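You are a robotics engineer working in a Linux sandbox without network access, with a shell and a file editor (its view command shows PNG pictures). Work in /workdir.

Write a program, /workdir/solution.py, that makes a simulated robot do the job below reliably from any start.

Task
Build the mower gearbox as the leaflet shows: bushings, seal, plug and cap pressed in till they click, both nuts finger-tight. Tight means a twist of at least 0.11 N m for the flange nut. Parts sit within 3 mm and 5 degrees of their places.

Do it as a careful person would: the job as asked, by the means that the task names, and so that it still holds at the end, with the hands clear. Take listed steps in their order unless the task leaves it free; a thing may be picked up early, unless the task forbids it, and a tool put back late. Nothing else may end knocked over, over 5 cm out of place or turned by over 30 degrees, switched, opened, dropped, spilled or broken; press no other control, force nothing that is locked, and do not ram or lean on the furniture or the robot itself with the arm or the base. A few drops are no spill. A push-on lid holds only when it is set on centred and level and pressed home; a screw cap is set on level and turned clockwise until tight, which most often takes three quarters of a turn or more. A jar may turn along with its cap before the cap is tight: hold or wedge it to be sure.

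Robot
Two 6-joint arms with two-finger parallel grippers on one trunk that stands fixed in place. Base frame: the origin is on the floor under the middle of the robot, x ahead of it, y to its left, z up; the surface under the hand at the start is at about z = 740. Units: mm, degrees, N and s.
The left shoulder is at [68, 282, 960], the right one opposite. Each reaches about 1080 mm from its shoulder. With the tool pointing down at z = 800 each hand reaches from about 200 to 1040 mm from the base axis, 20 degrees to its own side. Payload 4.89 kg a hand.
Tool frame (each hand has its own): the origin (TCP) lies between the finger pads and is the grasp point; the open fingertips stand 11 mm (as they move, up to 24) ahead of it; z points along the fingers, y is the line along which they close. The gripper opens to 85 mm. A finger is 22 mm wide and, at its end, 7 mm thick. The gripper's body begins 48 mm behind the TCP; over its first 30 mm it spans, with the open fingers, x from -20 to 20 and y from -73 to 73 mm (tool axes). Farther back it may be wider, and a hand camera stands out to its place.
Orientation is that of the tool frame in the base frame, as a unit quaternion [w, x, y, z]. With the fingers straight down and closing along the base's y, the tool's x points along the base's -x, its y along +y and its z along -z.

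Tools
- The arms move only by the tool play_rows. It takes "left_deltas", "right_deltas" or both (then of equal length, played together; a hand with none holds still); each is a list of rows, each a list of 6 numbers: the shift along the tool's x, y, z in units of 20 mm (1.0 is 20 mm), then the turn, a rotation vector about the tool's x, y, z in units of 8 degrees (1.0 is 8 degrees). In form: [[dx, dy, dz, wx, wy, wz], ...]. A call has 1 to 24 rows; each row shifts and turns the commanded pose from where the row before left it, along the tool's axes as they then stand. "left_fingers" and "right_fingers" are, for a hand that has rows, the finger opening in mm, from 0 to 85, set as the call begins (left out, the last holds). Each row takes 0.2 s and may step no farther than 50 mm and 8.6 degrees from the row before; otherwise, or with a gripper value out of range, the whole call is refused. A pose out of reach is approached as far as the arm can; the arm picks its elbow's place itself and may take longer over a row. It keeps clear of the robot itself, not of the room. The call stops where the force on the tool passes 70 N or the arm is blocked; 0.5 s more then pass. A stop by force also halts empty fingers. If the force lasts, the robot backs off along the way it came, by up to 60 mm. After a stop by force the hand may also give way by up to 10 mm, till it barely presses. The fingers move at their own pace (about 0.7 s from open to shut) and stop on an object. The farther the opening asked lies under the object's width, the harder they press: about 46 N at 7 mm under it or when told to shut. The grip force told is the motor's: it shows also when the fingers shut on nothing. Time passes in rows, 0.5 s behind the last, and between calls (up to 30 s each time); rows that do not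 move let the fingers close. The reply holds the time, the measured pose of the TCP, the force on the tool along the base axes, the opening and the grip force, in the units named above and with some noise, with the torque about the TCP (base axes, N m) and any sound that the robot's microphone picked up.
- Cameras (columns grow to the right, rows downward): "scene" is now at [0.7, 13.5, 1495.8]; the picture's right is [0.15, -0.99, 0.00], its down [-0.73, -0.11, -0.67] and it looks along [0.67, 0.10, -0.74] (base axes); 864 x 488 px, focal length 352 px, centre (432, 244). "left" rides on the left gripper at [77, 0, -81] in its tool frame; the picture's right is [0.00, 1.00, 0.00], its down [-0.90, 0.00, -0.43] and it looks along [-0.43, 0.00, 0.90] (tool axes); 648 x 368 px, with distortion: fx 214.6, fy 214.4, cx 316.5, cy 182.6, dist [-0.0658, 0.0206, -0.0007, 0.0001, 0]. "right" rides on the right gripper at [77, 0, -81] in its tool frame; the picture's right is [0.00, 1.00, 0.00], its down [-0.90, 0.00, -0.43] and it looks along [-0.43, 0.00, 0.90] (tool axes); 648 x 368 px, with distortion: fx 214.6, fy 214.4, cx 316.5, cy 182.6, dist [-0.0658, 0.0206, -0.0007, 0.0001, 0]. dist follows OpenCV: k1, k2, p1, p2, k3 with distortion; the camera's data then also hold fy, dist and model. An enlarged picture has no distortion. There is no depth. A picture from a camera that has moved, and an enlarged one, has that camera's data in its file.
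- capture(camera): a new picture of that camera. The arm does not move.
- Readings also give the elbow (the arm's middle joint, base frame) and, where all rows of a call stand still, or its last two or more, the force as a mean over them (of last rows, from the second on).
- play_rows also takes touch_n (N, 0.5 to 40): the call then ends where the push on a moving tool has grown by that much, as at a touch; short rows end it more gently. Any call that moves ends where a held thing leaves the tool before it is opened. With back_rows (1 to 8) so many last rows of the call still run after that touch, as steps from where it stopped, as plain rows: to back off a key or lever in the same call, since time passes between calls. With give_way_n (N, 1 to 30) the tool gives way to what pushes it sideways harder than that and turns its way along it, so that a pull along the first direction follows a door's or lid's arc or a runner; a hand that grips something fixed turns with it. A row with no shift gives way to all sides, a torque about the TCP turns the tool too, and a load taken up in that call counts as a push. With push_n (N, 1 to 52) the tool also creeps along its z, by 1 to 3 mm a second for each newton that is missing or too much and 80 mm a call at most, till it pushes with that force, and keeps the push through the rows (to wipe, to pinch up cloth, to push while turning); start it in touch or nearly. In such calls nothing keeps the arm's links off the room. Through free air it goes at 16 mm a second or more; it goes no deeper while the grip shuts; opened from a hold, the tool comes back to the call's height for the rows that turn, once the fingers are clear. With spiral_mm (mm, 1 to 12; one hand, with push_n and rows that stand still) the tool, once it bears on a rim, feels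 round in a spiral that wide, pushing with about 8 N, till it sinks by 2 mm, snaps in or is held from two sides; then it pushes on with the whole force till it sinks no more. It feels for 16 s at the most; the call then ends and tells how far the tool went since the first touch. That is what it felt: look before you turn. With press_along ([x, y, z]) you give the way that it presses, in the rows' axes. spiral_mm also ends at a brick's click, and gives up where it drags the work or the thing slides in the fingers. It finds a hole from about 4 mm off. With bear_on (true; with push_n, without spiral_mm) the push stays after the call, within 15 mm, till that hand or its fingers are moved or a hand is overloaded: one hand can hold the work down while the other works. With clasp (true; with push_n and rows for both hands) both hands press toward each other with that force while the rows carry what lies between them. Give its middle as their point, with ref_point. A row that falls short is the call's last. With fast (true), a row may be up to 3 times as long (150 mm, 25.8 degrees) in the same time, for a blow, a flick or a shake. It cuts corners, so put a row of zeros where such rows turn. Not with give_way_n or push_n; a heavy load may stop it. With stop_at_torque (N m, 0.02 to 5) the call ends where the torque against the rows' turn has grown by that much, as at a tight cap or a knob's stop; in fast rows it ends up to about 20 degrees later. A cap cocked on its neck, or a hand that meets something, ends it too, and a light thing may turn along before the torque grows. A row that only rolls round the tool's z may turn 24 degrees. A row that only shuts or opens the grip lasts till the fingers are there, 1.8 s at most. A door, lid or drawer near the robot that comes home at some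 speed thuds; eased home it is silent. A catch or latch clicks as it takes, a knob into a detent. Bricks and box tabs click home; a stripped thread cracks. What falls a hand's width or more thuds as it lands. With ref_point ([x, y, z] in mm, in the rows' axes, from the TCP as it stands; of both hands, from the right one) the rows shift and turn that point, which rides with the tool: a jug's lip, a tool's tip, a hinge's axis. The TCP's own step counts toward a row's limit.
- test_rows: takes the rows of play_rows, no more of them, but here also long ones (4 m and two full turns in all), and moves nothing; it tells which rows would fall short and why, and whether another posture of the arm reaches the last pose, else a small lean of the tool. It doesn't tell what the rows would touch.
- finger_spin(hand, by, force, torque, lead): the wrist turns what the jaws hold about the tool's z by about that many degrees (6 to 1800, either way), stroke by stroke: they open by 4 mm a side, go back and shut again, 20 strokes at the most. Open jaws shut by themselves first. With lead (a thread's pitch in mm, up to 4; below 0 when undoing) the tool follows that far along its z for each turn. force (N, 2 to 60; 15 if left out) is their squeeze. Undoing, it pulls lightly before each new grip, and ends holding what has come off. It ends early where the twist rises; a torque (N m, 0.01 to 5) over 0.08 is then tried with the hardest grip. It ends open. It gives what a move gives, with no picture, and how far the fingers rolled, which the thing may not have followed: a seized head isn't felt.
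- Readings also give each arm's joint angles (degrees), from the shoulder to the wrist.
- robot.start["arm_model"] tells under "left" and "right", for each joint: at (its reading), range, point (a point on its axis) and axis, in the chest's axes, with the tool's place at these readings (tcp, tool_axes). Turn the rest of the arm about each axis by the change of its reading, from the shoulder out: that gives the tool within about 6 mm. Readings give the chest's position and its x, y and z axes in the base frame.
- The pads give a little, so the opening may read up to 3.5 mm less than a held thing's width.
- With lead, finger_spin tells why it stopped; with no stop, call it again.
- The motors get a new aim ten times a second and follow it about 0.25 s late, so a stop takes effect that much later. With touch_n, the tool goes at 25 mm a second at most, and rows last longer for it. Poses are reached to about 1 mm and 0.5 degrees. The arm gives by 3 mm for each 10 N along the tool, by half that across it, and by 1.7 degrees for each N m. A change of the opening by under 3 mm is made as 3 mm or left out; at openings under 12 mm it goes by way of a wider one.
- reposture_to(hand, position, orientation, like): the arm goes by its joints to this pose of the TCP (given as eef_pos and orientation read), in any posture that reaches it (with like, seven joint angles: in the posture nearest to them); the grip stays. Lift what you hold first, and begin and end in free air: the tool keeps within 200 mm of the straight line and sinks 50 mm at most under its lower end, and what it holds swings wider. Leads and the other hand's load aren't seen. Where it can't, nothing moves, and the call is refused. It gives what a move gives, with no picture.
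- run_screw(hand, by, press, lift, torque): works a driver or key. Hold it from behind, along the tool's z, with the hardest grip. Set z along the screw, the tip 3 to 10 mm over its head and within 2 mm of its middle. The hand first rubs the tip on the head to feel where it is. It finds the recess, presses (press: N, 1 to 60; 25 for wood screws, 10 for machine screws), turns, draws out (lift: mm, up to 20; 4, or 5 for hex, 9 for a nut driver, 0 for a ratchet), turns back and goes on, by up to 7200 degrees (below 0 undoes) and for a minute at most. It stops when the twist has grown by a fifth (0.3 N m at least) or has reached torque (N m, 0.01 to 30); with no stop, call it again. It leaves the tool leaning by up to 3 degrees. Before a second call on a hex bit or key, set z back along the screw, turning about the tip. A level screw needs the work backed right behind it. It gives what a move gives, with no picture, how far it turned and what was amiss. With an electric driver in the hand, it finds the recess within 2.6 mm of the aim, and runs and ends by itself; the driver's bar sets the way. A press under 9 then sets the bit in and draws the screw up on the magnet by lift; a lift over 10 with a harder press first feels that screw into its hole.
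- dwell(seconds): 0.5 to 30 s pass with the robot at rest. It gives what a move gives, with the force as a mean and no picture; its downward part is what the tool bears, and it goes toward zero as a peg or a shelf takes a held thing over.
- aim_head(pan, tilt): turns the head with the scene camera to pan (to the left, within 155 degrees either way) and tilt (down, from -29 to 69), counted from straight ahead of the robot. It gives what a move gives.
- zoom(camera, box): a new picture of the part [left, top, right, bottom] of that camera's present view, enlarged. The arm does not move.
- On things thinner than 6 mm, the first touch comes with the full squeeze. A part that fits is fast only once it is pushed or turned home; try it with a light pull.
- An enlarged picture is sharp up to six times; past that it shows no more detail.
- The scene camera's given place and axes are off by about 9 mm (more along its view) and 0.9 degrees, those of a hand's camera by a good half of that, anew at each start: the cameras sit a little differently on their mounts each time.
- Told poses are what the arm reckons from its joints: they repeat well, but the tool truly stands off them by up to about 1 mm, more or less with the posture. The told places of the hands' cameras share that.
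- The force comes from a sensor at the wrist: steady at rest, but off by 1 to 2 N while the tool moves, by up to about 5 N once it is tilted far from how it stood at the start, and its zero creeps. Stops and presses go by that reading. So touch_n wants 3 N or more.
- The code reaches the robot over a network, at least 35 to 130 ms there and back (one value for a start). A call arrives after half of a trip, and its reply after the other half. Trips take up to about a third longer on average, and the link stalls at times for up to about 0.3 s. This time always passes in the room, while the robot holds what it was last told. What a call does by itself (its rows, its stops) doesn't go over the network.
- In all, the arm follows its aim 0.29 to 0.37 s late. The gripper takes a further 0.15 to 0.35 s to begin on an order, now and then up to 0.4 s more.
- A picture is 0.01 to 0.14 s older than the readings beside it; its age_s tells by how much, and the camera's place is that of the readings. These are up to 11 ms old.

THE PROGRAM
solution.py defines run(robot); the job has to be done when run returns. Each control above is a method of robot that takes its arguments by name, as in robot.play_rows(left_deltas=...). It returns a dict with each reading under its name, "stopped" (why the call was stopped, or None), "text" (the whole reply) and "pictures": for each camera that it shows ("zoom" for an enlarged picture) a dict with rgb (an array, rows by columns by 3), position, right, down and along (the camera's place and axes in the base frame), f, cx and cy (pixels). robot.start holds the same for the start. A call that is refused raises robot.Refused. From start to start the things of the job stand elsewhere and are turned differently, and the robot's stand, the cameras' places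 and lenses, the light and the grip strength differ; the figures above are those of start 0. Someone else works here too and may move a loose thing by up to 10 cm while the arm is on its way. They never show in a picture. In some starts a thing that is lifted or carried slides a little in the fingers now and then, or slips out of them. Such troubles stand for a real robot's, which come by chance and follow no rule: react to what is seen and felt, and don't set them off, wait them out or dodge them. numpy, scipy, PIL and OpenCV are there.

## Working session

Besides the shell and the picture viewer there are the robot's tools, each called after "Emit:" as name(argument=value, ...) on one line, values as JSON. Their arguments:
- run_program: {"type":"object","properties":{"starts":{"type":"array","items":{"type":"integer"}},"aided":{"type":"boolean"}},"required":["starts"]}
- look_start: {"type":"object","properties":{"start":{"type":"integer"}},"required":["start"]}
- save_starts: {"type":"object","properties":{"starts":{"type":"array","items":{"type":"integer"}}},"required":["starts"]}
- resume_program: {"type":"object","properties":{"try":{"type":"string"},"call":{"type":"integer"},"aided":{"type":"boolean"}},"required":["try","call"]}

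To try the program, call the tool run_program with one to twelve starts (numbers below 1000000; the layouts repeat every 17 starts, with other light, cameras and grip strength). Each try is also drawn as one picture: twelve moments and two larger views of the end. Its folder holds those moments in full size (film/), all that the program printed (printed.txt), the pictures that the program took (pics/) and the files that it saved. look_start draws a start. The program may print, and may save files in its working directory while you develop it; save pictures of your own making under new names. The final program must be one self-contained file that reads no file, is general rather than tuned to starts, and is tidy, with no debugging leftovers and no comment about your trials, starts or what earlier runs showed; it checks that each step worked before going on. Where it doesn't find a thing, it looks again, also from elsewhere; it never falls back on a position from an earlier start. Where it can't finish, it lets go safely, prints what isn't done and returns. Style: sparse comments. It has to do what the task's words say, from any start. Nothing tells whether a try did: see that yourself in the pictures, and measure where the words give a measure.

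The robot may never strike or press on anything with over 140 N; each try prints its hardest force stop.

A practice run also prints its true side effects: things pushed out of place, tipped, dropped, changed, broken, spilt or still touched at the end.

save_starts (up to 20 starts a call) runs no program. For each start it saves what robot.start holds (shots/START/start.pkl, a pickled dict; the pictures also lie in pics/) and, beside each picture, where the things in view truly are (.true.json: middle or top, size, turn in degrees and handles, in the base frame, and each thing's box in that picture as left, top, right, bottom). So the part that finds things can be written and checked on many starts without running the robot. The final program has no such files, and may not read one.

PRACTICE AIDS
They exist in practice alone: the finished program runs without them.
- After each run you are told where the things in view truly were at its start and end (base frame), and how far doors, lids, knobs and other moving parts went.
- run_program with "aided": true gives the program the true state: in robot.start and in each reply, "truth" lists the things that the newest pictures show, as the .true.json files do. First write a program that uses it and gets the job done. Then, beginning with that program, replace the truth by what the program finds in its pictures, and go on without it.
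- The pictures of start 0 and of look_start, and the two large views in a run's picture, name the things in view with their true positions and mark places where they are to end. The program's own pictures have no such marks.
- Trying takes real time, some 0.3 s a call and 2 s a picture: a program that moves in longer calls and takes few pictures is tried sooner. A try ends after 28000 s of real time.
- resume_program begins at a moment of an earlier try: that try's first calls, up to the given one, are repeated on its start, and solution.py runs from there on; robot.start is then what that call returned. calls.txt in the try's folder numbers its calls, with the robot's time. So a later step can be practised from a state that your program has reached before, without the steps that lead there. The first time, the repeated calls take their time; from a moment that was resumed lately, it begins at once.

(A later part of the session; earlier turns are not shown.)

```bash
cd /workdir; cat dev/src/40_hand.py dev/src/50_bench.py
```

```text
# ---------------------------------------------------------------- arms

STILL = [0.0] * 6
STIFFNESS = 2.5
SPAN = 880.0
WRIST = 60.0
HOME = np.array([400.0, 520.0])
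BACK = np.vstack([corners(b) for b in gripper_boxes(85)[:3]])


class Rig:
    """The robot and its latest readings."""

    def __init__(self, robot):
        self.robot, self.reply, self.clicked = robot, robot.start, False
        self.hands = [Hand(self, "left", 1), Hand(self, "right", -1)]

    def call(self, control, **arguments):
        try:
            reply = getattr(self.robot, control)(**arguments)
        except self.robot.Refused as refusal:
            self.reply = self.robot.dwell(seconds=0.5)
            raise Trouble(f"{control} was refused: {refusal}")
        self.clicked |= any(row.startswith("heard") and ("snap" in row or "click" in row) for row in reply["text"].splitlines())
        if "left_eef_pos" in reply:
            self.reply = reply
            for hand in self.hands:
                if hand.load:
                    hand.load.T = hand.pose @ hand.hold
        return reply

    def play(self, rows, fingers=None, **options):
        """Plays the rows of one or both hands; tells why they were stopped, if they were."""
        count = max(map(len, rows.values()))
        for first in range(0, count, 24):
            arguments = dict(options)
            for hand, own in rows.items():
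                arguments[f"{hand.name}_deltas"] = (own + [STILL] * (count - len(own)))[first:first + 24]
                if fingers is not None:
                    arguments[f"{hand.name}_fingers"] = float(np.clip(fingers, 0, 85))
            stopped = self.call("play_rows", **arguments)["stopped"]
            if stopped:
                return stopped
        return None

    def go(self, paths, fingers=None):
        """Moves hands through free air; a path is a list of poses, each perhaps with its mm a row."""
        stopped = self.play({hand: hand.rows([*path, None]) for hand, path in paths.items()}, fingers)
        goals = {hand: hand.aim for hand in paths}
        astray = [hand for hand in paths if hand.settle() > 12]
        if not stopped or "force" in stopped:
            for hand in astray:
                hand.barred.append(goals[hand])
        if stopped or astray:
            raise Trouble(f"a move ended early: {stopped or 'its goal was not reached'}")


class Hand:
    def __init__(self, rig, name, side):
        self.rig, self.name, self.side = rig, name, side
        start = rig.robot.start
        self.lens = start["pictures"][name]
        self.mount = inv(self.pose) @ told_pose(self.lens)
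        self.shoulder = np.add(start["chest position"], start["arm_model"][name]["point"][0])
        self.aim, self.camera, self.barred = self.pose, Camera(), []
        self.load, self.hold, self.grasp, self.width, self.misses = None, None, None, 0.0, 0
        self.seeming, self.clarity = None, 0.0

    def read(self, key):
        return self.rig.reply[f"{self.name}_{key}"]

    @property
    def pose(self):
        T = move(*self.read("eef_pos"))
        T[:3, :3] = Rotation.from_quat(np.roll(self.read("orientation"), -1)).as_matrix()
        return T

    @property
    def opening(self):
        return self.read("gripper_width")

    def plane(self, T):
        """The direction in which the arm stretches out to reach this pose, and its wrist's place."""
        wrist = apply(T, [0, 0, -242]) - self.shoulder
        return bearing(wrist) + self.side * np.degrees(np.arcsin(127 / max(norm(wrist[:2]), 128))), wrist

    def roll(self, T):
        return wrap(heading(T @ DOWN) - self.plane(T)[0])

    def joints(self, T):
        """The wrist's three joints at this pose, from the shoulder; there are none near where they line up."""
        angle, wrist = self.plane(T)
        across = turn(z=angle)[:3, 1]
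        link = np.cross(T[:3, 2], across)
        joint = wrist - 100 * link / norm(link)
        return np.array([wrist, joint, joint - across * (joint @ across)] * bool(norm(link) > 0.45)).reshape(-1, 3)

    def stretch(self, T):
        """The distance that upper arm and forearm, 817 mm together, have to span."""
        return next((norm(joint) for joint in self.joints(T)[2:]), 1000.0)

    def room(self, T, opening, cloud):
        """How far the gripper and the wrist keep from a cloud of points at this pose, and the wrist from the bench."""
        gaps = [min(norm(cloud - joint, axis=1).min(initial=999), joint[2] - BENCH - 15) - WRIST
                for joint in self.joints(T) + self.shoulder]
        return min([clearance(T, opening, cloud), *gaps])

    def reaches(self, T, spare=0.0):
        """Whether the arm gets to this pose, clear of the other one at its home and of poses that it failed at."""
        if not (250 < self.stretch(T) < 797 - spare and abs(self.roll(T)) < 163):
            return False
        points = np.vstack([self.joints(T) + self.shoulder, T[:3, 3]])[:, :2]
        near = norm(points - HOME * (1, -self.side), axis=1).min() < 190
        return not near and all(norm(gap(P, T) / np.repeat([50, 20], 3)) > 1 for P in self.barred)

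    def spans(self, points, spare=0.0):
        """Whether the hand can work straight down at these points of the bench."""
        return norm(points[..., :2] - self.shoulder[:2], axis=-1) < SPAN - spare

    def between(self, start, goal, step=45.0):
        """Poses that lead to the goal; the wrist turns the way that avoids its stop."""
        yaws = [self.roll(T) + self.plane(T)[0] for T in (start, goal)]
        tilts = [gap(turn(z=yaw) @ DOWN, T)[3:] for yaw, T in zip(yaws, (start, goal))]
        shift, swing = goal[:3, 3] - start[:3, 3], np.hypot(yaws[1] - yaws[0], norm(tilts[1] - tilts[0]))
        count = int(max(1, np.ceil(norm(shift) / step), np.ceil(swing / min(7.6, step))))
        for t in np.arange(1, count + 1) / count:
            T = tool(start[:3, 3] + t * shift, yaws[0] + t * (yaws[1] - yaws[0]))
            T = T @ turn(*(tilts[0] + t * (tilts[1] - tilts[0])))
            yield move(*turn(z=self.plane(T)[0])[:3, 0] * -np.clip(self.stretch(T) - 802, 0, 60)) @ T

    def rows(self, path):
        """Rows from the present aim along a path; None in it is a pause."""
        rows = []
        for leg in path:
            if leg is None:
                rows.append(STILL)
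                continue
            for T in self.between(self.aim, *(leg if isinstance(leg, tuple) else [leg])):
                for left in range(int(norm(T[:3, 3] - self.aim[:3, 3]) / 49) + 1, 0, -1):
                    row = gap(self.aim, T) / left
                    rows.append((row / [20, 20, 20, 8, 8, 8]).tolist())
                    self.aim = self.aim @ screw(row)
        return rows

    def settle(self):
        """Brings the reckoned aim nearer to the measured pose and tells how far they were apart."""
        off = gap(self.aim, self.pose)
        self.aim = self.aim @ screw(off * np.repeat([1 if norm(off[:3]) > 1 else 0.35, 1 if norm(off[3:]) > 0.5 else 0.35], 3))
        return norm(off[:3]) + norm(off[3:])

    def go(self, *path, fingers=None):
        self.rig.go({self: path}, fingers)

    def blockers(self):
        fingers = Thing(Shape("fingers", [], boxes=gripper_boxes(self.opening + 1.2)[3:]), self.pose)
        return [fingers, self.load] if self.load else [fingers]

    def lowest(self, T, droop=0.0):
        """The height of the lowest point of the hand and its load; its back and wrist count as lower by droop."""
        points = [corners(b) for opening in (20, 85) for b in gripper_boxes(opening)]
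        if self.load:
            points.append(apply(self.hold, self.load.shape.skin))
        back = min([apply(T, BACK)[:, 2].min(), *self.joints(T)[:, 2] + self.shoulder[2] - WRIST])
        return min(apply(T, np.vstack(points))[:, 2].min(), back - droop)

    def grip(self, opening):
        if self.rig.play({self: [STILL] * 2}, opening):
            self.rig.play({self: [STILL] * 2})
        self.settle()

    def lower(self, goal, force, beyond=6.0, step=3.0):
        """Goes down to beyond the goal unless pushed back that hard; returns the height left over the goal."""
        stopped = self.rig.play({self: self.rows([(above(goal, -beyond), step), None, None])}, touch_n=force)
        left = self.pose[2, 3] - goal[2, 3]
        if stopped:
            self.aim = above(goal, left)
        note("lower", left, gap(goal, self.pose))
        return left

    def press(self, force, count=12, **options):
        """Pushes straight down with this force."""
        if lean(self.aim @ DOWN) > 2:
            options["press_along"] = (-self.aim[2, :3]).tolist()
        self.rig.play({self: [STILL] * count}, push_n=force, **options)
        self.aim = above(self.pose, 0 if "spiral_mm" in options else -self.read("ft_force")[2] / STIFFNESS)

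    def lookouts(self, point, yaw, distance, pitch=0.0, slant=0.0):
        """Poses whose camera sees the point from that far, slant degrees off the fingers' direction.

        Each leans a little more toward the shoulder than the one before.
        """
        ray = turn(y=-slant)[:3, 2] * distance
        T = tool((0, 0, 0), yaw, pitch) @ move(*-(self.mount @ self.camera.fix)[:3, 3] - ray)
        axis = turn(z=bearing(point - self.shoulder))[:3, 1]
        return filter(self.reaches, (move(*point) @ turn(*-tilt * axis) @ T for tilt in range(0, 50, 4)))

    def zoom(self, box):
        picture = self.rig.call("zoom", camera=self.name, box=[float(b) for b in box])["pictures"]["zoom"]
        view = View(picture, self.camera, self.blockers())
        # The camera's told place and the tool's differ by a little; the tool's is the one that counts.
        view.told[:3, 3] = self.pose[:3, 3] - view.told[:3, :3] @ inv(self.mount)[:3, 3]
        return view

    def snap(self, points, margin=4.0):
        """An enlarged picture of these points and a margin (mm) round them."""
        q = apply(inv(self.pose @ self.mount @ self.camera.fix), np.reshape(points, (-1, 3)))
        lens, xy = self.lens, q[:, :2] / np.maximum(q[:, 2:], 20)
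        r2 = np.minimum((xy ** 2).sum(1, keepdims=True), 3)
        uv = lens["f"] * xy * (1 + lens["dist"][0] * r2 + lens["dist"][1] * r2 ** 2) + (lens["cx"], lens["cy"])
        size = np.array(lens["rgb"].shape[1::-1])
        need = np.ptp(uv, axis=0) + 2 * margin * lens["f"] / np.median(q[:, 2])
        half = size / 2 * np.clip((need / size).max(), 1 / 6, 1)
        middle = np.clip((uv.min(0) + uv.max(0)) / 2, half, size - half)
        return self.zoom([*middle - half, *middle + half])



# ---------------------------------------------------------------- the bench

LOW, HIGH = np.array([202.0, -620.0]), np.array([1190.0, 760.0])
CELL, FRONT = 4.0, 330.0
USUAL = {INPUT: 0.55, OUTPUT: 0.65, CLUSTER: 0.68, DOWEL: 0.68}
USUAL_FALLEN = {INPUT: 0.42, OUTPUT: 0.48, DOWEL: 0.5, NUT: 0.56, CLUSTER: 0.55}
VIVID = (BUSHING, CLUSTER, NUT, SEAL, CAP)
LEDGES = {RACK: (6, 18), CASE: (12, 24), COVER: (33,)}
ODD_TILTS = (15, 35, 55, 75, 105, 135, 160)


def usual(thing):
    """The support that such a thing has as a rule."""
    return USUAL_FALLEN.get(thing.shape, 0.7) if thing.fallen else USUAL.get(thing.shape, 0.85)


def showing(views, thing):
    ends = apply(thing.T, [(0, 0, 0), (0, 0, min(thing.shape.height, 56))])
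    return [view for view in views if view.shows(view.project(ends)).all()]


def make_out(top, views, shape, z=0.0):
    """The places where a large thing may stand as (support, thing), the likeliest first."""
    found = []
    for score, guess in top.find(shape, stances(shape, z), 5):
        own = [view for view in views if view.shows(view.project(guess.middle))]
        for view in sorted(own, key=lambda view: -len(view.trace(guess)[0]))[:2]:
            thing = Thing(shape, guess.T)
            spot(thing, view, 20, slack=ROUGH, swing=4)
            support = fit_ends(thing, view, ROUGH)
            thing.T = level(thing.T, guess.place[2])
            found.append((score + support, support, thing))
    return [hit[1:] for hit in sorted(found, key=lambda hit: -hit[0])]


def gone(thing, views, others):
    """Whether the views would show the thing if it were still there, and do not."""
    own = [view for view in showing(views, thing) if view.sees(thing, others, 0.5)]
    supports = [fit(Thing(thing.shape, thing.T), [view], STANDING, (2.5, 1.5, 1.2, 1), others) for view in own]
    wood, seen = bare(own, thing.place + ring(thing.shape.radius / 3, 0)[:, :3])
    return bool(own) and max(supports) < 0.55 * usual(thing) and wood.sum() > 0.6 * seen.sum()


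def inside(body, points):
    """How deep these points lie within the outline of a body, seen from above."""
    hull = cv2.convexHull(np.float32(body[:, :2]))
    return np.array([cv2.pointPolygonTest(hull, (float(x), float(y)), True) for x, y, _ in points])


def overlap(a, b):
    """Whether two things would stand in each other."""
    small, large = sorted((a, b), key=lambda thing: thing.shape.radius)
    if norm(a.middle[:2] - b.middle[:2]) > large.shape.radius + large.shape.height:
        return False
    return inside(large.skin(), [small.middle])[0] > -0.6 * small.shape.radius


def alike(a, b):
    return a.shape is b.shape and norm(a.middle[:2] - b.middle[:2]) < 8 + a.shape.size / 3


def ledges(place, shape, known):
    """The heights over the bench at which a part may rest near a place."""
    heights, bench = set(), True
    for thing in known:
        if thing.shape in LEDGES:
            depth = inside(thing.skin(), [place])[0]
            if depth > -shape.size / 2:
                heights |= {round(thing.place[2] - BENCH + z) for z in LEDGES[thing.shape]}
            bench &= depth < 25
            if thing.shape is COVER and norm(apply(inv(thing.T), place)[:2] - np.outer(BORES, (1, 0)), axis=1).min() < 12:
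                heights.add(round(thing.place[2] - BENCH + COVER.height))
        elif thing.shape in (CLUSTER, OUTPUT, PULLEY) and not thing.fallen and norm(thing.place[:2] - place[:2]) < 26 + shape.size / 2:
            heights.add(round(thing.place[2] - BENCH + KIT[thing.shape][2]))
    return sorted(heights | {0} if bench else heights)


def hidden(place, heights, eye, things):
    """How much of a small part at one of these heights over a place the things would hide."""
    points = np.vstack([ring(6, BENCH + z + 7, *place[:2])[::5, :3] for z in heights])
    return np.any([thing.hides(points, eye, 0) for thing in things], axis=0).mean()


def paint(grid, points, margin, value, low=LOW):
    """Sets the cells that lie under the points' hull, grown by the margin."""
    hull = cv2.convexHull(np.int32((points[:, 1::-1] - low[::-1]) / CELL + 0.5))
    cv2.fillConvexPoly(grid, hull, value)
    cv2.polylines(grid, [hull], True, value, max(1, round(2 * margin / CELL)))
    return grid


class Bench:
    """What stands where, as far as the cameras have seen."""

    def __init__(self):
        self.loose, self.wrong, self.rack = [], [], None
        self.cells = np.dstack(np.meshgrid(*(np.arange(a, b, CELL) for a, b in zip(LOW, HIGH)), [BENCH], indexing="ij"))
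        self.covered, self.wood, self.sure = np.zeros((3, *self.cells.shape[:2]), "u1")
        self.strangers, self.spikes, self.wall = np.zeros((3, 0, 3))
        self.clutter = None

    def learn_wood(self, views):
        cells = self.cells[self.cells[:, 0, 0] >= FRONT]
        tints = [view.tint(cells)[view.shows(view.project(cells))] for view in views]
        views[0].camera.wood = np.median(np.vstack(tints), axis=0)[:2]

    def chart(self, views, known):
        """Maps what else covers the wood, and takes it to be the taller the wider it is."""
        wood, seen = bare(views, self.cells, known)
        self.wood[seen], self.covered[seen] = wood[seen], ~wood[seen]
        for thing in known:
            paint(self.covered, thing.skin(), 6 + thing.shape.height / 5, 0)
        taken = cv2.medianBlur(self.covered, 3) & (np.cumsum(self.wood, axis=0) > 12)
        depth = CELL * cv2.distanceTransform(taken, cv2.DIST_L2, 3)
        count = np.cumsum(taken, axis=0)
        run = CELL * (count - np.maximum.accumulate(count * (1 - taken), axis=0))
        large = cv2.dilate(np.uint8(depth > 45), np.ones((31, 31))) > 0
        height = np.minimum(12 + 2.2 * np.where(large, run, depth), 270) * (depth > CELL)
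        sparse = np.indices(height.shape).sum(0) % 3 == 0
        self.strangers = np.vstack([self.cells[(height > z) & (sparse | (depth < 12))] + (0, 0, z + 10)
                                    for z in range(10, 270, 20)])

    def free_places(self, thing, known, margin):
        """Where on the bench the thing could stand, turned as it is, with this much room all round."""
        free = self.sure.copy()
        free[cv2.medianBlur(self.covered, 3) > 0] = 0
        for other in known:
            paint(free, other.skin(), 2, 0)
        size = int((thing.shape.radius + margin) / CELL) + 1
        stamp = paint(np.zeros((2 * size + 1,) * 2, "u1"), thing.skin(), margin, 1, thing.place[:2] - size * CELL)
        return self.cells[::3, ::3][cv2.erode(free, stamp, borderValue=0)[::3, ::3] > 0]

    def holes(self):
        return apply(self.rack.T, [(x, y, 0) for x, y in RACK_HOLES])[:, :2]

    def foot(self, bench, place):
        """The height at which a thing stands there: a hole of the rack takes it 6 mm over the bench."""
        return bench + 6 * (norm(self.holes() - place[:2], axis=1).min() < 6)

    def on_wood(self, thing, views):
        """The share of bare wood round a thing."""
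        if overlap(thing, self.rack):
            return float(thing.place[2] > self.rack.place[2] + 3)
        wood, seen = bare(views, thing.place + ring(thing.shape.radius + 7, 0)[:, :3])
        return wood.sum() / max(seen.sum(), 1)

    def suspects(self, views, shapes, low, high, known):
        """Things of these shapes that the views of one camera may show, each with its merit."""
        camera, out = views[0].camera, []
        top = TopView(views, low, high, 1.0, camera.bench)
        for shape in shapes:
            found = [thing for _, thing in top.find(shape, stances(shape), 25)]
            if shape in (INPUT, IDLER, OUTPUT, DOWEL):
                found += [thing for _, thing in top.find(shape, stances(shape, 6), 25) if overlap(thing, self.rack)]
                found += [Thing(shape, move(x, y, camera.bench + 6)) for x, y in self.holes()]
            for thing in found:
                own = showing(views, thing)
                if not own or abs(thing.place[2] - self.foot(camera.bench, thing.place)) > 1:
                    continue
                doubt = 0.3 * max(off_colour(thing, own) - 0.7, 0) + max(0.85 - self.on_wood(thing, own), 0)
                if doubt > 0.5 or any(overlap(thing, other) for other in known):
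                    continue
                racked = thing.place[2] > camera.bench + 3
                fits = [Thing(shape, thing.T) for _ in own]
                support = np.mean([fit(t, [view], (1, 1, 0.7, 0.005, 0.005, 5), (1.5, 1.2, 1)) for t, view in zip(fits, own)])
                doubt += 0.1 * max(np.ptp([t.place[:2] for t in fits], axis=0).max() - 1, 0)
                end_on = all(norm(view.eye[:2] - thing.place[:2]) < 60 for view in own)
                doubt += {IDLER: 0.3 * (end_on or not racked), DOWEL: 0.4 * racked}.get(shape, 0)
                out.append((support / usual(thing) - doubt, thing))
        return out

    def stands(self, thing):
        """Whether a part stands upright on the bench or in the rack."""
        return lean(thing.T) < 1 and abs(thing.place[2] - self.foot(BENCH, thing.place)) < 3.5

    def crowded(self, thing, others):
        """Whether there is anything near a part that it could lean on."""
        points = np.vstack([self.strangers] + [other.skin() for other in others])
        return norm(points[:, :2] - thing.middle[:2], axis=1).min() < 1.3 * thing.shape.size + 5

    def unexplained(self, views, known):
        wholly = [thing for thing in known if thing in self.loose and thing.shape not in (COVER, PULLEY)]
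        return [view.without(known, wholly) for view in views]

    def learn_clutter(self, views, known):
        """Notes what shows before anything has been moved.

        What shows outside the kit's area may be thin and tall, and what is not seen at the sides taller still.
        A wall is taken to stand a little behind that area.
        """
        marks, seen = self.marks(self.unexplained(views, known))
        self.clutter = 0.8 * cv2.dilate(np.float32(np.where(seen, marks, 0.5)), np.ones((5, 5)))
        for thing in known:
            if thing.shape in (CASE, COVER):
                paint(self.clutter, thing.skin(), 16, 0)
        kit = np.vstack([thing.skin() for thing in known])
        back = kit[:, 0].max() + 150
        self.wall = np.mgrid[back:back + 50:40, LOW[1]:HIGH[1]:20, BENCH:BENCH + 420:20].reshape(3, -1).T
        foreign = (self.clutter > 0.15) & (paint(np.zeros_like(self.sure), kit, 60, 1) == 0) & (self.cells[..., 0] > 500)
        height = foreign * np.where(~seen & (np.abs(self.cells[..., 1] - 70) > 500), 290, 170)
        self.spikes = np.vstack([self.cells[::3, ::3][height[::3, ::3] > z] + (0, 0, z) for z in range(10, 290, 25)])
        paint(self.sure, corners([kit.min(0), kit.max(0)]), 60, 1)[foreign | (self.cells[..., 0] < FRONT)] = 0
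        self.clutter[cv2.morphologyEx(self.covered, cv2.MORPH_OPEN, np.ones((11, 11))) > 0] = 1
        self.clutter[self.cells[..., 0] > back - 20] = 1

    def cluttered(self, thing):
        """A doubt about a thing that is seen where something else showed from the start."""
        cell = np.clip((thing.middle[:2] - LOW) // CELL, 0, np.subtract(self.clutter.shape, 1))
        return np.clip(self.clutter[tuple(np.int32(cell))] - 0.25, 0, 0.3 if self.stands(thing) else 1)

    def marks(self, views):
        """How thickly strong edges that are heeded lie on each cell, and which cells are seen."""
        total, seen = np.zeros((2, *self.wood.shape), "f4")
        for view in views:
            edges = norm(edge_field(view.image, 0.07), axis=2) * view.heeded
            uv = view.project(self.cells + (0, 0, 8))
            total += view.shows(uv) * sample(cv2.GaussianBlur(edges, (0, 0), 4 * view.K[0, 0] / (view.eye[2] - BENCH)), uv)[..., 0]
            seen += view.shows(uv)
        return total / np.maximum(seen, 1), seen > 0

    def strays(self, views, shapes, known):
        """Things of these shapes that may have come down where something new shows, each with its merit."""
        views, out = self.unexplained(views, known), []
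        heat = self.marks(views)[0] - self.clutter
        large = sum(paint(np.zeros_like(self.wood), thing.skin(), 3, 1) for thing in known if thing.shape in LEDGES) > 0
        for part, count, bonus in ((heat * ~large, 12, 0.2), (heat * large, 8, -0.1)):
            for _ in range(count):
                cell = np.unravel_index(part.argmax(), part.shape)
                if part[cell] < 0.12:
                    break
                cv2.circle(part, tuple(map(int, cell[::-1])), 5, 0, -1)
                place = self.cells[cell]
                own = [view for view in views if view.shows(view.project(place))]
                own = sorted(own, key=lambda view: norm(view.eye - place) + 200 * hidden(place, [0], view.eye, known))[:2]
                for shape in shapes:
                    support, thing = make_out_lie(shape, own, place, ledges(place, shape, known))
                    merit = min(support / usual(thing), 1.1) + bonus - max(0.5 - heat[cell], 0) - 0.15 * (len(own) < 2)
                    merit = max(merit, min(heat[cell] + 0.2, 0.62))
                    out.append((merit - 0.3 * max(off_colour(thing, own) - 1, 0), thing))
                    note("stray", place[:2], heat[cell], large[cell], support, off_colour(thing, own), lean(thing.T), out[-1][0])
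        return out

    def admit(self, suspects, wanted, confirm):
        """Takes the likeliest suspects that are confirmed as the wanted things."""
        wanted, tried = list(wanted), []
        suspects = [(merit - 0.3 * sum(alike(thing, other) for other in self.wrong), thing) for merit, thing in suspects]
        for merit, thing in sorted(suspects, key=lambda hit: -hit[0] + 0.4 * (hit[1].shape is DOWEL)):
            if merit < 0.55 or thing.shape not in wanted or len(tried) > 4 or any(alike(thing, t) for t in tried):
                continue
            if any(alike(thing, t) or self.stands(thing) and self.stands(t) and overlap(thing, t) for t in self.loose if t.shape in KIT):
                continue
            if confirm(thing):
                wanted.remove(thing.shape)
                self.loose.append(thing)
            else:
                tried.append(thing)
        self.wrong += tried
```

```bash
cd /workdir; sed -n 1,360p dev/src/60_worker.py
```

```text
# ---------------------------------------------------------------- finding and handling things

# Height of the fingertips over the thing's foot; width there; the turns of the hand that suit it.
Grip = namedtuple("Grip", "tip width every phase x y squeeze", defaults=(0, 0, 0, 0, 10))
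GRIPS = {
    CASE: Grip(6, 76, 180), COVER: Grip(15, 76, 180), BUSHING: Grip(6.5, 22), INPUT: Grip(32, 15),
    IDLER: Grip(30, 9.9), CLUSTER: Grip(15, 26.7, 30, 15), OUTPUT: Grip(52, 9.9), DOWEL: Grip(13, 10),
    NUT: Grip(3.5, 13.8, 60), PLUG: Grip(9, 16), SEAL: Grip(1.8, 24.2, squeeze=3.4), PULLEY: Grip(1.2, 47.8),
    CAP: Grip(2.5, 18),
}
BY_THE_BOSS = Grip(35, 24.8, x=BORES[1])
Plan = namedtuple("Plan", "merit thing hand grip yaw pitch opening")
PITCHES = (0, 12, 24, 36)
CRUISE = 118.0
# The lean from which a part still settles on its foot with ease.
STEADY = {CLUSTER: 40, PULLEY: 34, SEAL: 28, CAP: 20, NUT: 27, BUSHING: 10, PLUG: 6, DOWEL: 5}
NEAR_SPANS = (1.5, 1.2, 0.8, 0.5, 0.3)


def grasp_pose(thing, grip, yaw, pitch=0.0):
    """A tilted finger takes a low thing near its lower corner."""
    aside = -np.clip(pitch / 3, -5, 5) * (thing.shape.height < 20)
    tip = max(grip.tip, 1.2 + (11 - abs(aside)) * abs(np.sin(np.radians(pitch))))
    yaw -= heading(thing.T)
    if grip.every:
        yaw += wrap(grip.phase - yaw, grip.every)
    return thing.T @ tool((grip.x, 0, tip), yaw, pitch) @ move(-aside, 0, -fingertip(grip.width))


def planned_hold(plan):
    return inv(grasp_pose(plan.thing, plan.grip, plan.yaw, plan.pitch)) @ plan.thing.T


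def way_costs(shape, hold, width):
    """The pitches of the hand at which a held part could be let go, and what speaks against each."""
    x, _, z = hold[:3, 2]
    pitches = np.degrees(np.arctan2(x, -z)) % 3 + np.arange(-75, 73, 3)
    up = np.array([np.sin(np.radians(pitches)), 0 * pitches, -np.cos(np.radians(pitches))])
    leans = np.degrees(np.arccos(np.clip(hold[:3, 2] @ up, -1, 1)))
    leans = np.minimum(leans, 180 - leans) if shape in REVERSIBLE and shape is not SEAL else leans
    part, fingers = (apply(hold, shape.skin) @ up).min(0), fingertip(width) * up[2] - 11 * np.abs(up[0])
    hover, steady = np.maximum(part - fingers + 0.8, 0), STEADY.get(shape, 1.5)
    standing = 2 * (leans / steady) ** 2 + 2 * (hover / min(steady / 2, 8)) ** 2
    headlong = leans > (105 if shape is BUSHING else 126)
    lying = 8 + leans / 30 + 7 * headlong + hover / 3 + np.abs(leans[:, None] - RESTS[shape]).min(1) / 6
    costs = np.where(standing < 3.5, standing, lying) + steepness(pitches)
    return pitches, costs + 99 * ((BACK @ up).min(0) < np.minimum(part, fingers) + 12)


def steepness(pitch):
    return np.maximum(np.abs(pitch) - 40, 0) / 12 + np.abs(pitch) / 100


def ways_down(shape, hold, width):
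    """Poses about a point of the bench in which a held part can be let go, the best first."""
    pitches, costs = way_costs(shape, hold, width)
    poses = [tool((0, 0, 0), 0, pitches[k]) @ hold for k in np.argsort(costs) if costs[k] < 99]
    return [move(*-apply(T, (0, 0, shape.height / 2))[:2], -apply(T, shape.skin)[:, 2].min()) @ T for T in poses]


def pinches(thing, loosely=False):
    """The grips that would hold a part however it lies, as (firmness, pose of the tool, grip).

    A loose grip only has much of the part between the fingers, which turn it as they shut.
    """
    body = apply(thing.T, thing.shape.body())
    (*_, floor), (*_, top), reach = body.min(0), body.max(0), thing.shape.size + 12
    for aside, pitch in product(range(0, 360, 15), range(-56, 57, 8)):
        if aside % (180 if 8 < lean(thing.T) < 172 else 45) and pitch % 24:
            continue
        frame = tool((*thing.middle[:2], floor), bearing(thing.T[:, 2]) + aside, pitch)
        x, y, z = np.float32(apply(inv(frame), body).T)
        sin, cos = np.sin(np.radians(pitch)), np.cos(np.radians(pitch))
        tips = np.array([(u, h + 11 * abs(sin)) for h in (1.2, 3, 4.8, 7, 10, 16, 24, 34, 45) if h < top - floor - 2
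                         for u in np.arange(-reach, reach, reach / 11)]) @ [[cos, sin], [sin, -cos]]
        cover = np.minimum(11 - np.abs(x - np.float32(tips[:, :1])), np.float32(tips[:, 1:]) - z)
        sides = []
        for sign in (1, -1):
            out = np.where(cover > -1.5, sign * y, -99)
            behind = out.max(1, keepdims=True) - out
            touch = np.float32((behind < 0.6) & (cover > 0))
            mx, mz, square = (touch @ np.c_[x, z, x * x + z * z]).T / np.maximum(touch.sum(1), 1)
            spread = np.sqrt(np.maximum(square - mx ** 2 - mz ** 2, 0))
            sides.append(np.c_[mx, sign * out.max(1), mz, np.minimum((cover - 8 * behind).max(1), 6), np.minimum(spread, 4)])
        for tip, share, a, b in zip(tips, (cover > 0).mean(1), *sides):
            width, (depth, spread), middle = a[1] - b[1], np.minimum(a[3:], b[3:]), (a[:3] + b[:3]) / 2
            skew = norm((a - b)[:3:2]) / max(width, 1)
            if 5 < width < 74 and (share > 0.4 if loosely else depth > 2 and skew < 0.6):
                point = apply(frame, (x.mean(), middle[1], z.mean()) if loosely else middle)
                firmness = 20 * share if loosely else 0.8 * depth + spread / 2 - 4 * skew
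                firmness -= norm(point - thing.middle) / 25 + steepness(pitch)
                gx, gy, gz = apply(inv(thing.T), point)
                grip = GRIPS[thing.shape]._replace(tip=gz, width=width, every=0, x=gx, y=gy)
                yield firmness, frame @ move(tip[0], middle[1], tip[1] - fingertip(width)), grip


class Mover:
    """Brings the hands and their cameras to places, clear of what is known to stand on the bench."""

    def __init__(self, robot):
        self.rig, self.bench = Rig(robot), Bench()
        self.hands = self.rig.hands
        self.case, self.built = None, {}

    def things(self, *without):
        things = self.case, self.bench.rack, *self.bench.loose, *self.built.values()
        return [thing for thing in things if thing is not None and thing not in without]

    def cloud(self, place, *without):
        """Points on everything near a place."""
        points = np.vstack([self.bench.strangers, self.bench.wall] + [thing.skin() for thing in self.things(*without)])
        return points[norm(points[:, :2] - place[:2], axis=1) < 280]

    def surroundings(self, thing):
        """Points on everything near a thing, also on the flat faces that it may lie on."""
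        return np.vstack([self.cloud(thing.middle, thing)] + [apply(t.T, t.shape.tops()) for t in self.things(thing)])

    def venture(self, hand, T, opening):
        """A cost, from 0 to 6, for reaching in among things whose height is not known."""
        spikes = self.bench.spikes[norm(self.bench.spikes[:, :2] - T[:2, 3], axis=1) < 320]
        return np.clip(4 - hand.room(T, opening, spikes), 0, 18) / 3

    def home(self, hand):
        return tool((*HOME * (1, hand.side), BENCH + 270), 0)

    def parked(self, hand):
        return norm(hand.aim[:3, 3] - self.home(hand)[:3, 3]) < 30

    def hand_for(self, point):
        return max(self.hands, key=lambda h: (h.spans(point), not self.parked(h), -norm(point - h.shoulder)))

    def leeway(self, hand, way):
        """How far the hand and its load keep from tall strangers along the way, 15 mm at the most."""
        tall, least = self.bench.strangers[self.bench.strangers[:, 2] > BENCH + CRUISE - 30], 15.0
        for T in (T for a, b in zip(way, way[1:]) for T in hand.between(a, b)):
            least = min(least, clearance(T, 85, tall))
            if hand.load:
                foot = (T @ hand.hold)[:3, 3]
                beside = tall[tall[:, 2] > foot[2] - 15, :2] - foot[:2]
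                least = min(least, norm(beside, axis=1).min(initial=999) - hand.load.shape.radius)
        return least

    def route(self, hand, goal):
        """Up over the parts, across and down to the goal; tall things are passed on the robot's side."""
        if norm(goal[:2, 3] - hand.aim[:2, 3]) < 5 and norm(gap(hand.aim, goal)[3:]) < 4:
            return [(goal, 25)]
        ends = [above(T, max(hand.camera.bench + CRUISE - hand.lowest(T, 55), 0)) for T in (hand.aim, goal)]
        ways = [ends] + [[ends[0], *(move(min(x - T[0, 3], 0)) @ T for T in ends), ends[1]] for x in (720, 560)]
        way = max(ways, key=lambda way: self.leeway(hand, way))
        path = [(way[0], 30)] * bool(way[0][2, 3] > hand.aim[2, 3] + 3) + way[1:]
        return path + [None, (goal, 20)] * bool(way[-1][2, 3] > goal[2, 3])

    def park(self, hand):
        if not self.parked(hand):
            hand.go(*self.route(hand, self.home(hand)))

    def travel(self, hand, goal, fingers=None):
        self.park(self.hands[hand.side > 0])
        hand.go(*self.route(hand, goal), fingers=fingers)

    def lookout(self, hand, point, yaw, distance, pitch=0.0, slant=0.0):
        """A pose with the camera over a point, or as near to that as reach and room allow."""
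        cloud = self.cloud(point, hand.load)
        for aside, farther in product((0, 45, -45, 90, -90), (0, 40, 90)):
            for T in hand.lookouts(point, yaw + aside, distance + farther, pitch, slant):
                high = hand.lowest(T) > hand.camera.bench + CRUISE
                if high and clearance(T, 85, cloud) > 20 and not self.venture(hand, T, 85):
                    return T
        return None

    def look_at(self, hand, *how, fingers=None):
        T = self.lookout(hand, *how)
        if T is None:
            raise Trouble("there is no place to look from")
        self.travel(hand, T, fingers)


class Finder(Mover):
    """Keeps track of where things are; doubt is a thing whose place has to be looked at again."""

    def __init__(self, robot):
        super().__init__(robot)
        self.doubt, self.scans = None, 0

    def casting(self):
        """The topmost casting of the gearbox."""
        return next((thing for thing in self.built.values() if thing.shape is COVER), self.case)

    def shift_gearbox(self, T):
        """Moves the whole gearbox so that its topmost casting has this pose."""
        shift = T @ inv(self.casting().T)
        for thing in (self.case, *self.built.values()):
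            thing.T = shift @ thing.T

    def scan(self):
        """Both cameras go over the bench, each time a little aside of before; returns the views of each."""
        for hand in self.hands:
            self.park(hand)
        groups, shift = [[] for _ in self.hands], (0, 55, -55)[self.scans % 3]
        self.scans += 1
        for y, order in ((130, 1), (-130, -1)):
            for x, distance in ((320, 320), (480, 320), (645, 320), (820, 320), (1000, 390))[::order]:
                points = [np.array([max(x - abs(shift), 300), 70 + 260 * hand.side + y + shift, BENCH]) for hand in self.hands]
                self.rig.go({hand: [next(hand.lookouts(p, 0, distance, 0, 10))] for hand, p in zip(self.hands, points)})
                for views, hand, p in zip(groups, self.hands, points):
                    views.append(hand.snap([p + (a, b, 0) for a in (-125, 125 + 30 * (x > 900)) for b in (-170, 170)], 0))
        return groups

    def calibrate(self, hand, candidates):
        """Corrects the hand's camera on the first of these castings that proves to be one."""
        for thing in candidates:
            base, views = hand.plane(tool(thing.place, 0))[0], []
            for yaw, *how in ((-110, 270, 0, 12), (-50, 300, -20, 24), (0, 250, 0, 0), (110, 270, 0, 12), (110, 250, 20, 8)):
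                self.look_at(hand, thing.middle, base + yaw, *how)
                views.append(hand.snap(thing.skin(), 12))
            support = calibrate(Thing(thing.shape, thing.T), views)
            note("calibrated", hand.name, thing.shape.name, support, gap(np.eye(4), hand.camera.fix), hand.camera.bench, hand.camera.grey)
            if support > 0.72:
                return
            hand.camera.reset()
        raise Trouble("the castings were not found")

    def feel_bench(self, hand):
        """Touches a free place with shut fingers, which tells the height of the bench and so of the camera."""
        places = self.bench.free_places(Thing(PULLEY, self.case.T), self.things(), 30)
        for place in sorted(places[hand.spans(places, 70)], key=lambda p: norm(p - self.case.place))[:1]:
            goal = tool((*place[:2], hand.camera.bench + fingertip(0)), hand.plane(tool(place, 0))[0])
            self.travel(hand, above(goal, 12), 0)
            hand.lower(goal, 4, 8)
            hand.press(6, 4)
            rise = hand.pose[2, 3] - goal[2, 3]
            hand.go((above(goal, 25), 10))
            note("bench", hand.name, rise, hand.camera.bench + rise)
            if abs(rise) < 4.5:
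                hand.camera.bench += rise
                hand.camera.fix = inv(hand.mount) @ move(z=-rise) @ hand.mount @ hand.camera.fix

    def explore(self):
        """Finds the castings, corrects both cameras on them, and then makes out the other things."""
        groups = self.scan()
        views = sum(groups, [])

        def large_things():
            top = TopView(views, LOW, HIGH, 3.0, BENCH)
            found = [[thing for _, thing in make_out(top, views, shape)] for shape in (CASE, COVER, RACK)]
            if not all(found):
                raise Trouble("the castings were not found")
            self.case, self.bench.loose, self.bench.rack = found[0][0], found[1][:1], found[2][0]
            for own in groups:
                self.bench.learn_wood(own)
            return found

        cases, covers, _ = large_things()
        self.bench.chart(views, self.things())
        for hand in self.hands:
            self.calibrate(hand, sorted((cases[0], covers[0]), key=lambda t: norm(t.place - hand.shoulder)))
        large_things()
        self.take_stock(groups, LOW, HIGH)
        for _ in range(2):
            if self.missing():
                self.take_stock(self.scan(), LOW, HIGH)
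        self.bench.learn_clutter(views, self.things())
        for hand in self.hands[::-1]:
            self.feel_bench(hand)

    def missing(self):
        have = [thing.shape for thing in self.things() + [hand.load for hand in self.hands if hand.load]]
        return [shape for shape in KIT for _ in range(KIT[shape][0] - have.count(shape))]

    def take_stock(self, groups, low, high):
        """Finds the small parts that are missing and charts the rest of what the views show."""
        wanted, suspects = self.missing(), []
        castings = [thing for thing in self.things() if thing.shape in (CASE, COVER)]
        for views in groups * bool(wanted):
            eyes = np.array([view.eye[:2] for view in views])
            patch = np.maximum(low, eyes.min(0) - 230), np.minimum(high, eyes.max(0) + (340, 230))
            suspects += self.bench.suspects(views, dict.fromkeys(wanted), *patch, castings)
        if self.bench.clutter is None:
            self.bench.admit(suspects, wanted, lambda thing: True)
        elif wanted:
            suspects += self.bench.strays(sum(groups, []), dict.fromkeys(wanted), self.things())
            self.bench.admit([(merit - self.bench.cluttered(thing), thing) for merit, thing in suspects], wanted, self.examine)
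        self.bench.chart(sum(groups, []), self.things())
        note("stock", [(t.shape.name, t.place.round().tolist()) for t in self.bench.loose if t.shape in wanted], "of", len(wanted))

    def scout(self, place):
        return max(self.hands, key=lambda hand: (hand.spans(place, -60), not hand.load, -norm(place - hand.shoulder)))

    def vantages(self, hand, place, heights, others):
        """Two poses, well apart, from which the camera sees a place past the other things."""
        rated = []
        for aside in range(-150, 151, 25):
            T = self.lookout(hand, place, hand.plane(tool(place, 0))[0] + aside, 200, 0, 20)
            if T is not None:
                eye = (T @ hand.mount)[:3, 3]
                rated.append((hidden(place, heights, eye, others) + abs(abs(aside) - 50) / 500, eye, T))
        pairs = [(a + b + max(100 - norm(p - q), 0) / 200, [A, B]) for (a, p, A), (b, q, B) in combinations(rated, 2)]
        return min(pairs, key=lambda pair: pair[0], default=(0, []))[1]

    def examine(self, thing):
        """Makes out from two sides how a part stands or lies; tells whether it is there."""
        shape, middle, others, views = thing.shape, thing.middle, self.things(thing), []
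        hand, heights = self.scout(middle), ledges(middle, shape, others)
        for T in self.vantages(hand, middle, heights, others):
            self.travel(hand, T)
            views += self.bench.unexplained([hand.snap(middle, (shape.height + shape.radius) / 2 + 16)], others)
        if not views:
            return False
        support, seen = make_out_lie(shape, views, middle, heights)
        if support < 0.9 * usual(seen) and self.bench.crowded(thing, others):
            support, seen = max((support, seen), make_out_lie(shape, views, middle, heights, ODD_TILTS), key=lambda hit: hit[0])
        merit = support / usual(seen) - 0.25 * max(off_colour(seen, views) - 1.5, 0) - self.bench.cluttered(seen)
        note("examine", shape.name, support, merit, off_colour(seen, views), lean(seen.T), seen.middle, seen.skin()[:, 2].min())
        for view in views:
            show("examine", view, [seen], others)
        if merit < (0.55 if shape in VIVID else 0.68) or seen.skin()[:, 2].min() < hand.camera.bench - 3.5:
            return False
        # The seal has a right way up, though its faces look alike: it keeps the side that it was known to show.
        up = (0, 0, 1) + 7 * (shape is SEAL) * thing.T[:3, 2]
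        thing.T, thing.examined = above(seen.T, BENCH - hand.camera.bench), True
        if shape in REVERSIBLE and thing.T[:3, 2] @ up < 0:
            thing.T = thing.T @ move(z=shape.height) @ DOWN
        erect = Thing(shape, level(thing.T, thing.place[2]))
        if lean(thing.T) < 3.5 and self.bench.stands(erect):
            thing.T = erect.T
        return True

    def look_again(self, everywhere):
        """Brings what is known up to date round the doubted thing, or all over the bench."""
        if everywhere:
            groups, low, high = self.scan(), LOW, HIGH
        else:
            place, views = self.doubt.place, []
            hand = self.scout(place)
            for aside in (-70, 70):
                point = np.array([place[0], place[1] + aside, BENCH])
                self.look_at(hand, point, 0, 330, 0, 6)
                views.append(hand.snap([point + (a, b, 0) for a in (-135, 135) for b in (-170, 170)], 0))
            groups, low, high = [views], place[:2] - 220, place[:2] + 220
        views, casting, doubted, self.doubt = sum(groups, []), self.casting(), self.doubt, None
        for thing in (casting, self.bench.rack, *self.bench.loose):
            if any(thing is hand.load for hand in self.hands):
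                continue
            if not (thing is doubted and thing.shape not in KIT or gone(thing, views, self.things(thing))):
                continue
            note("gone", thing.shape.name, thing.place)
            if thing.shape in KIT:
                self.bench.loose.remove(thing)
                continue
            top = TopView(views, low, high, 3.0, BENCH)
            z = (thing.place[2] - BENCH) * (thing in self.built.values())
            for support, seen in make_out(top, views, thing.shape, z)[:1]:
                note("large", support, seen.place, heading(seen.T))
                if support > 0.5 and thing is casting:
                    flipped = bool(self.built) and abs(wrap(heading(seen.T) - heading(thing.T))) > 90
                    self.shift_gearbox(seen.T @ turn(z=180 * flipped))
                elif support > 0.35 and thing is not casting:
                    thing.T = seen.T
```

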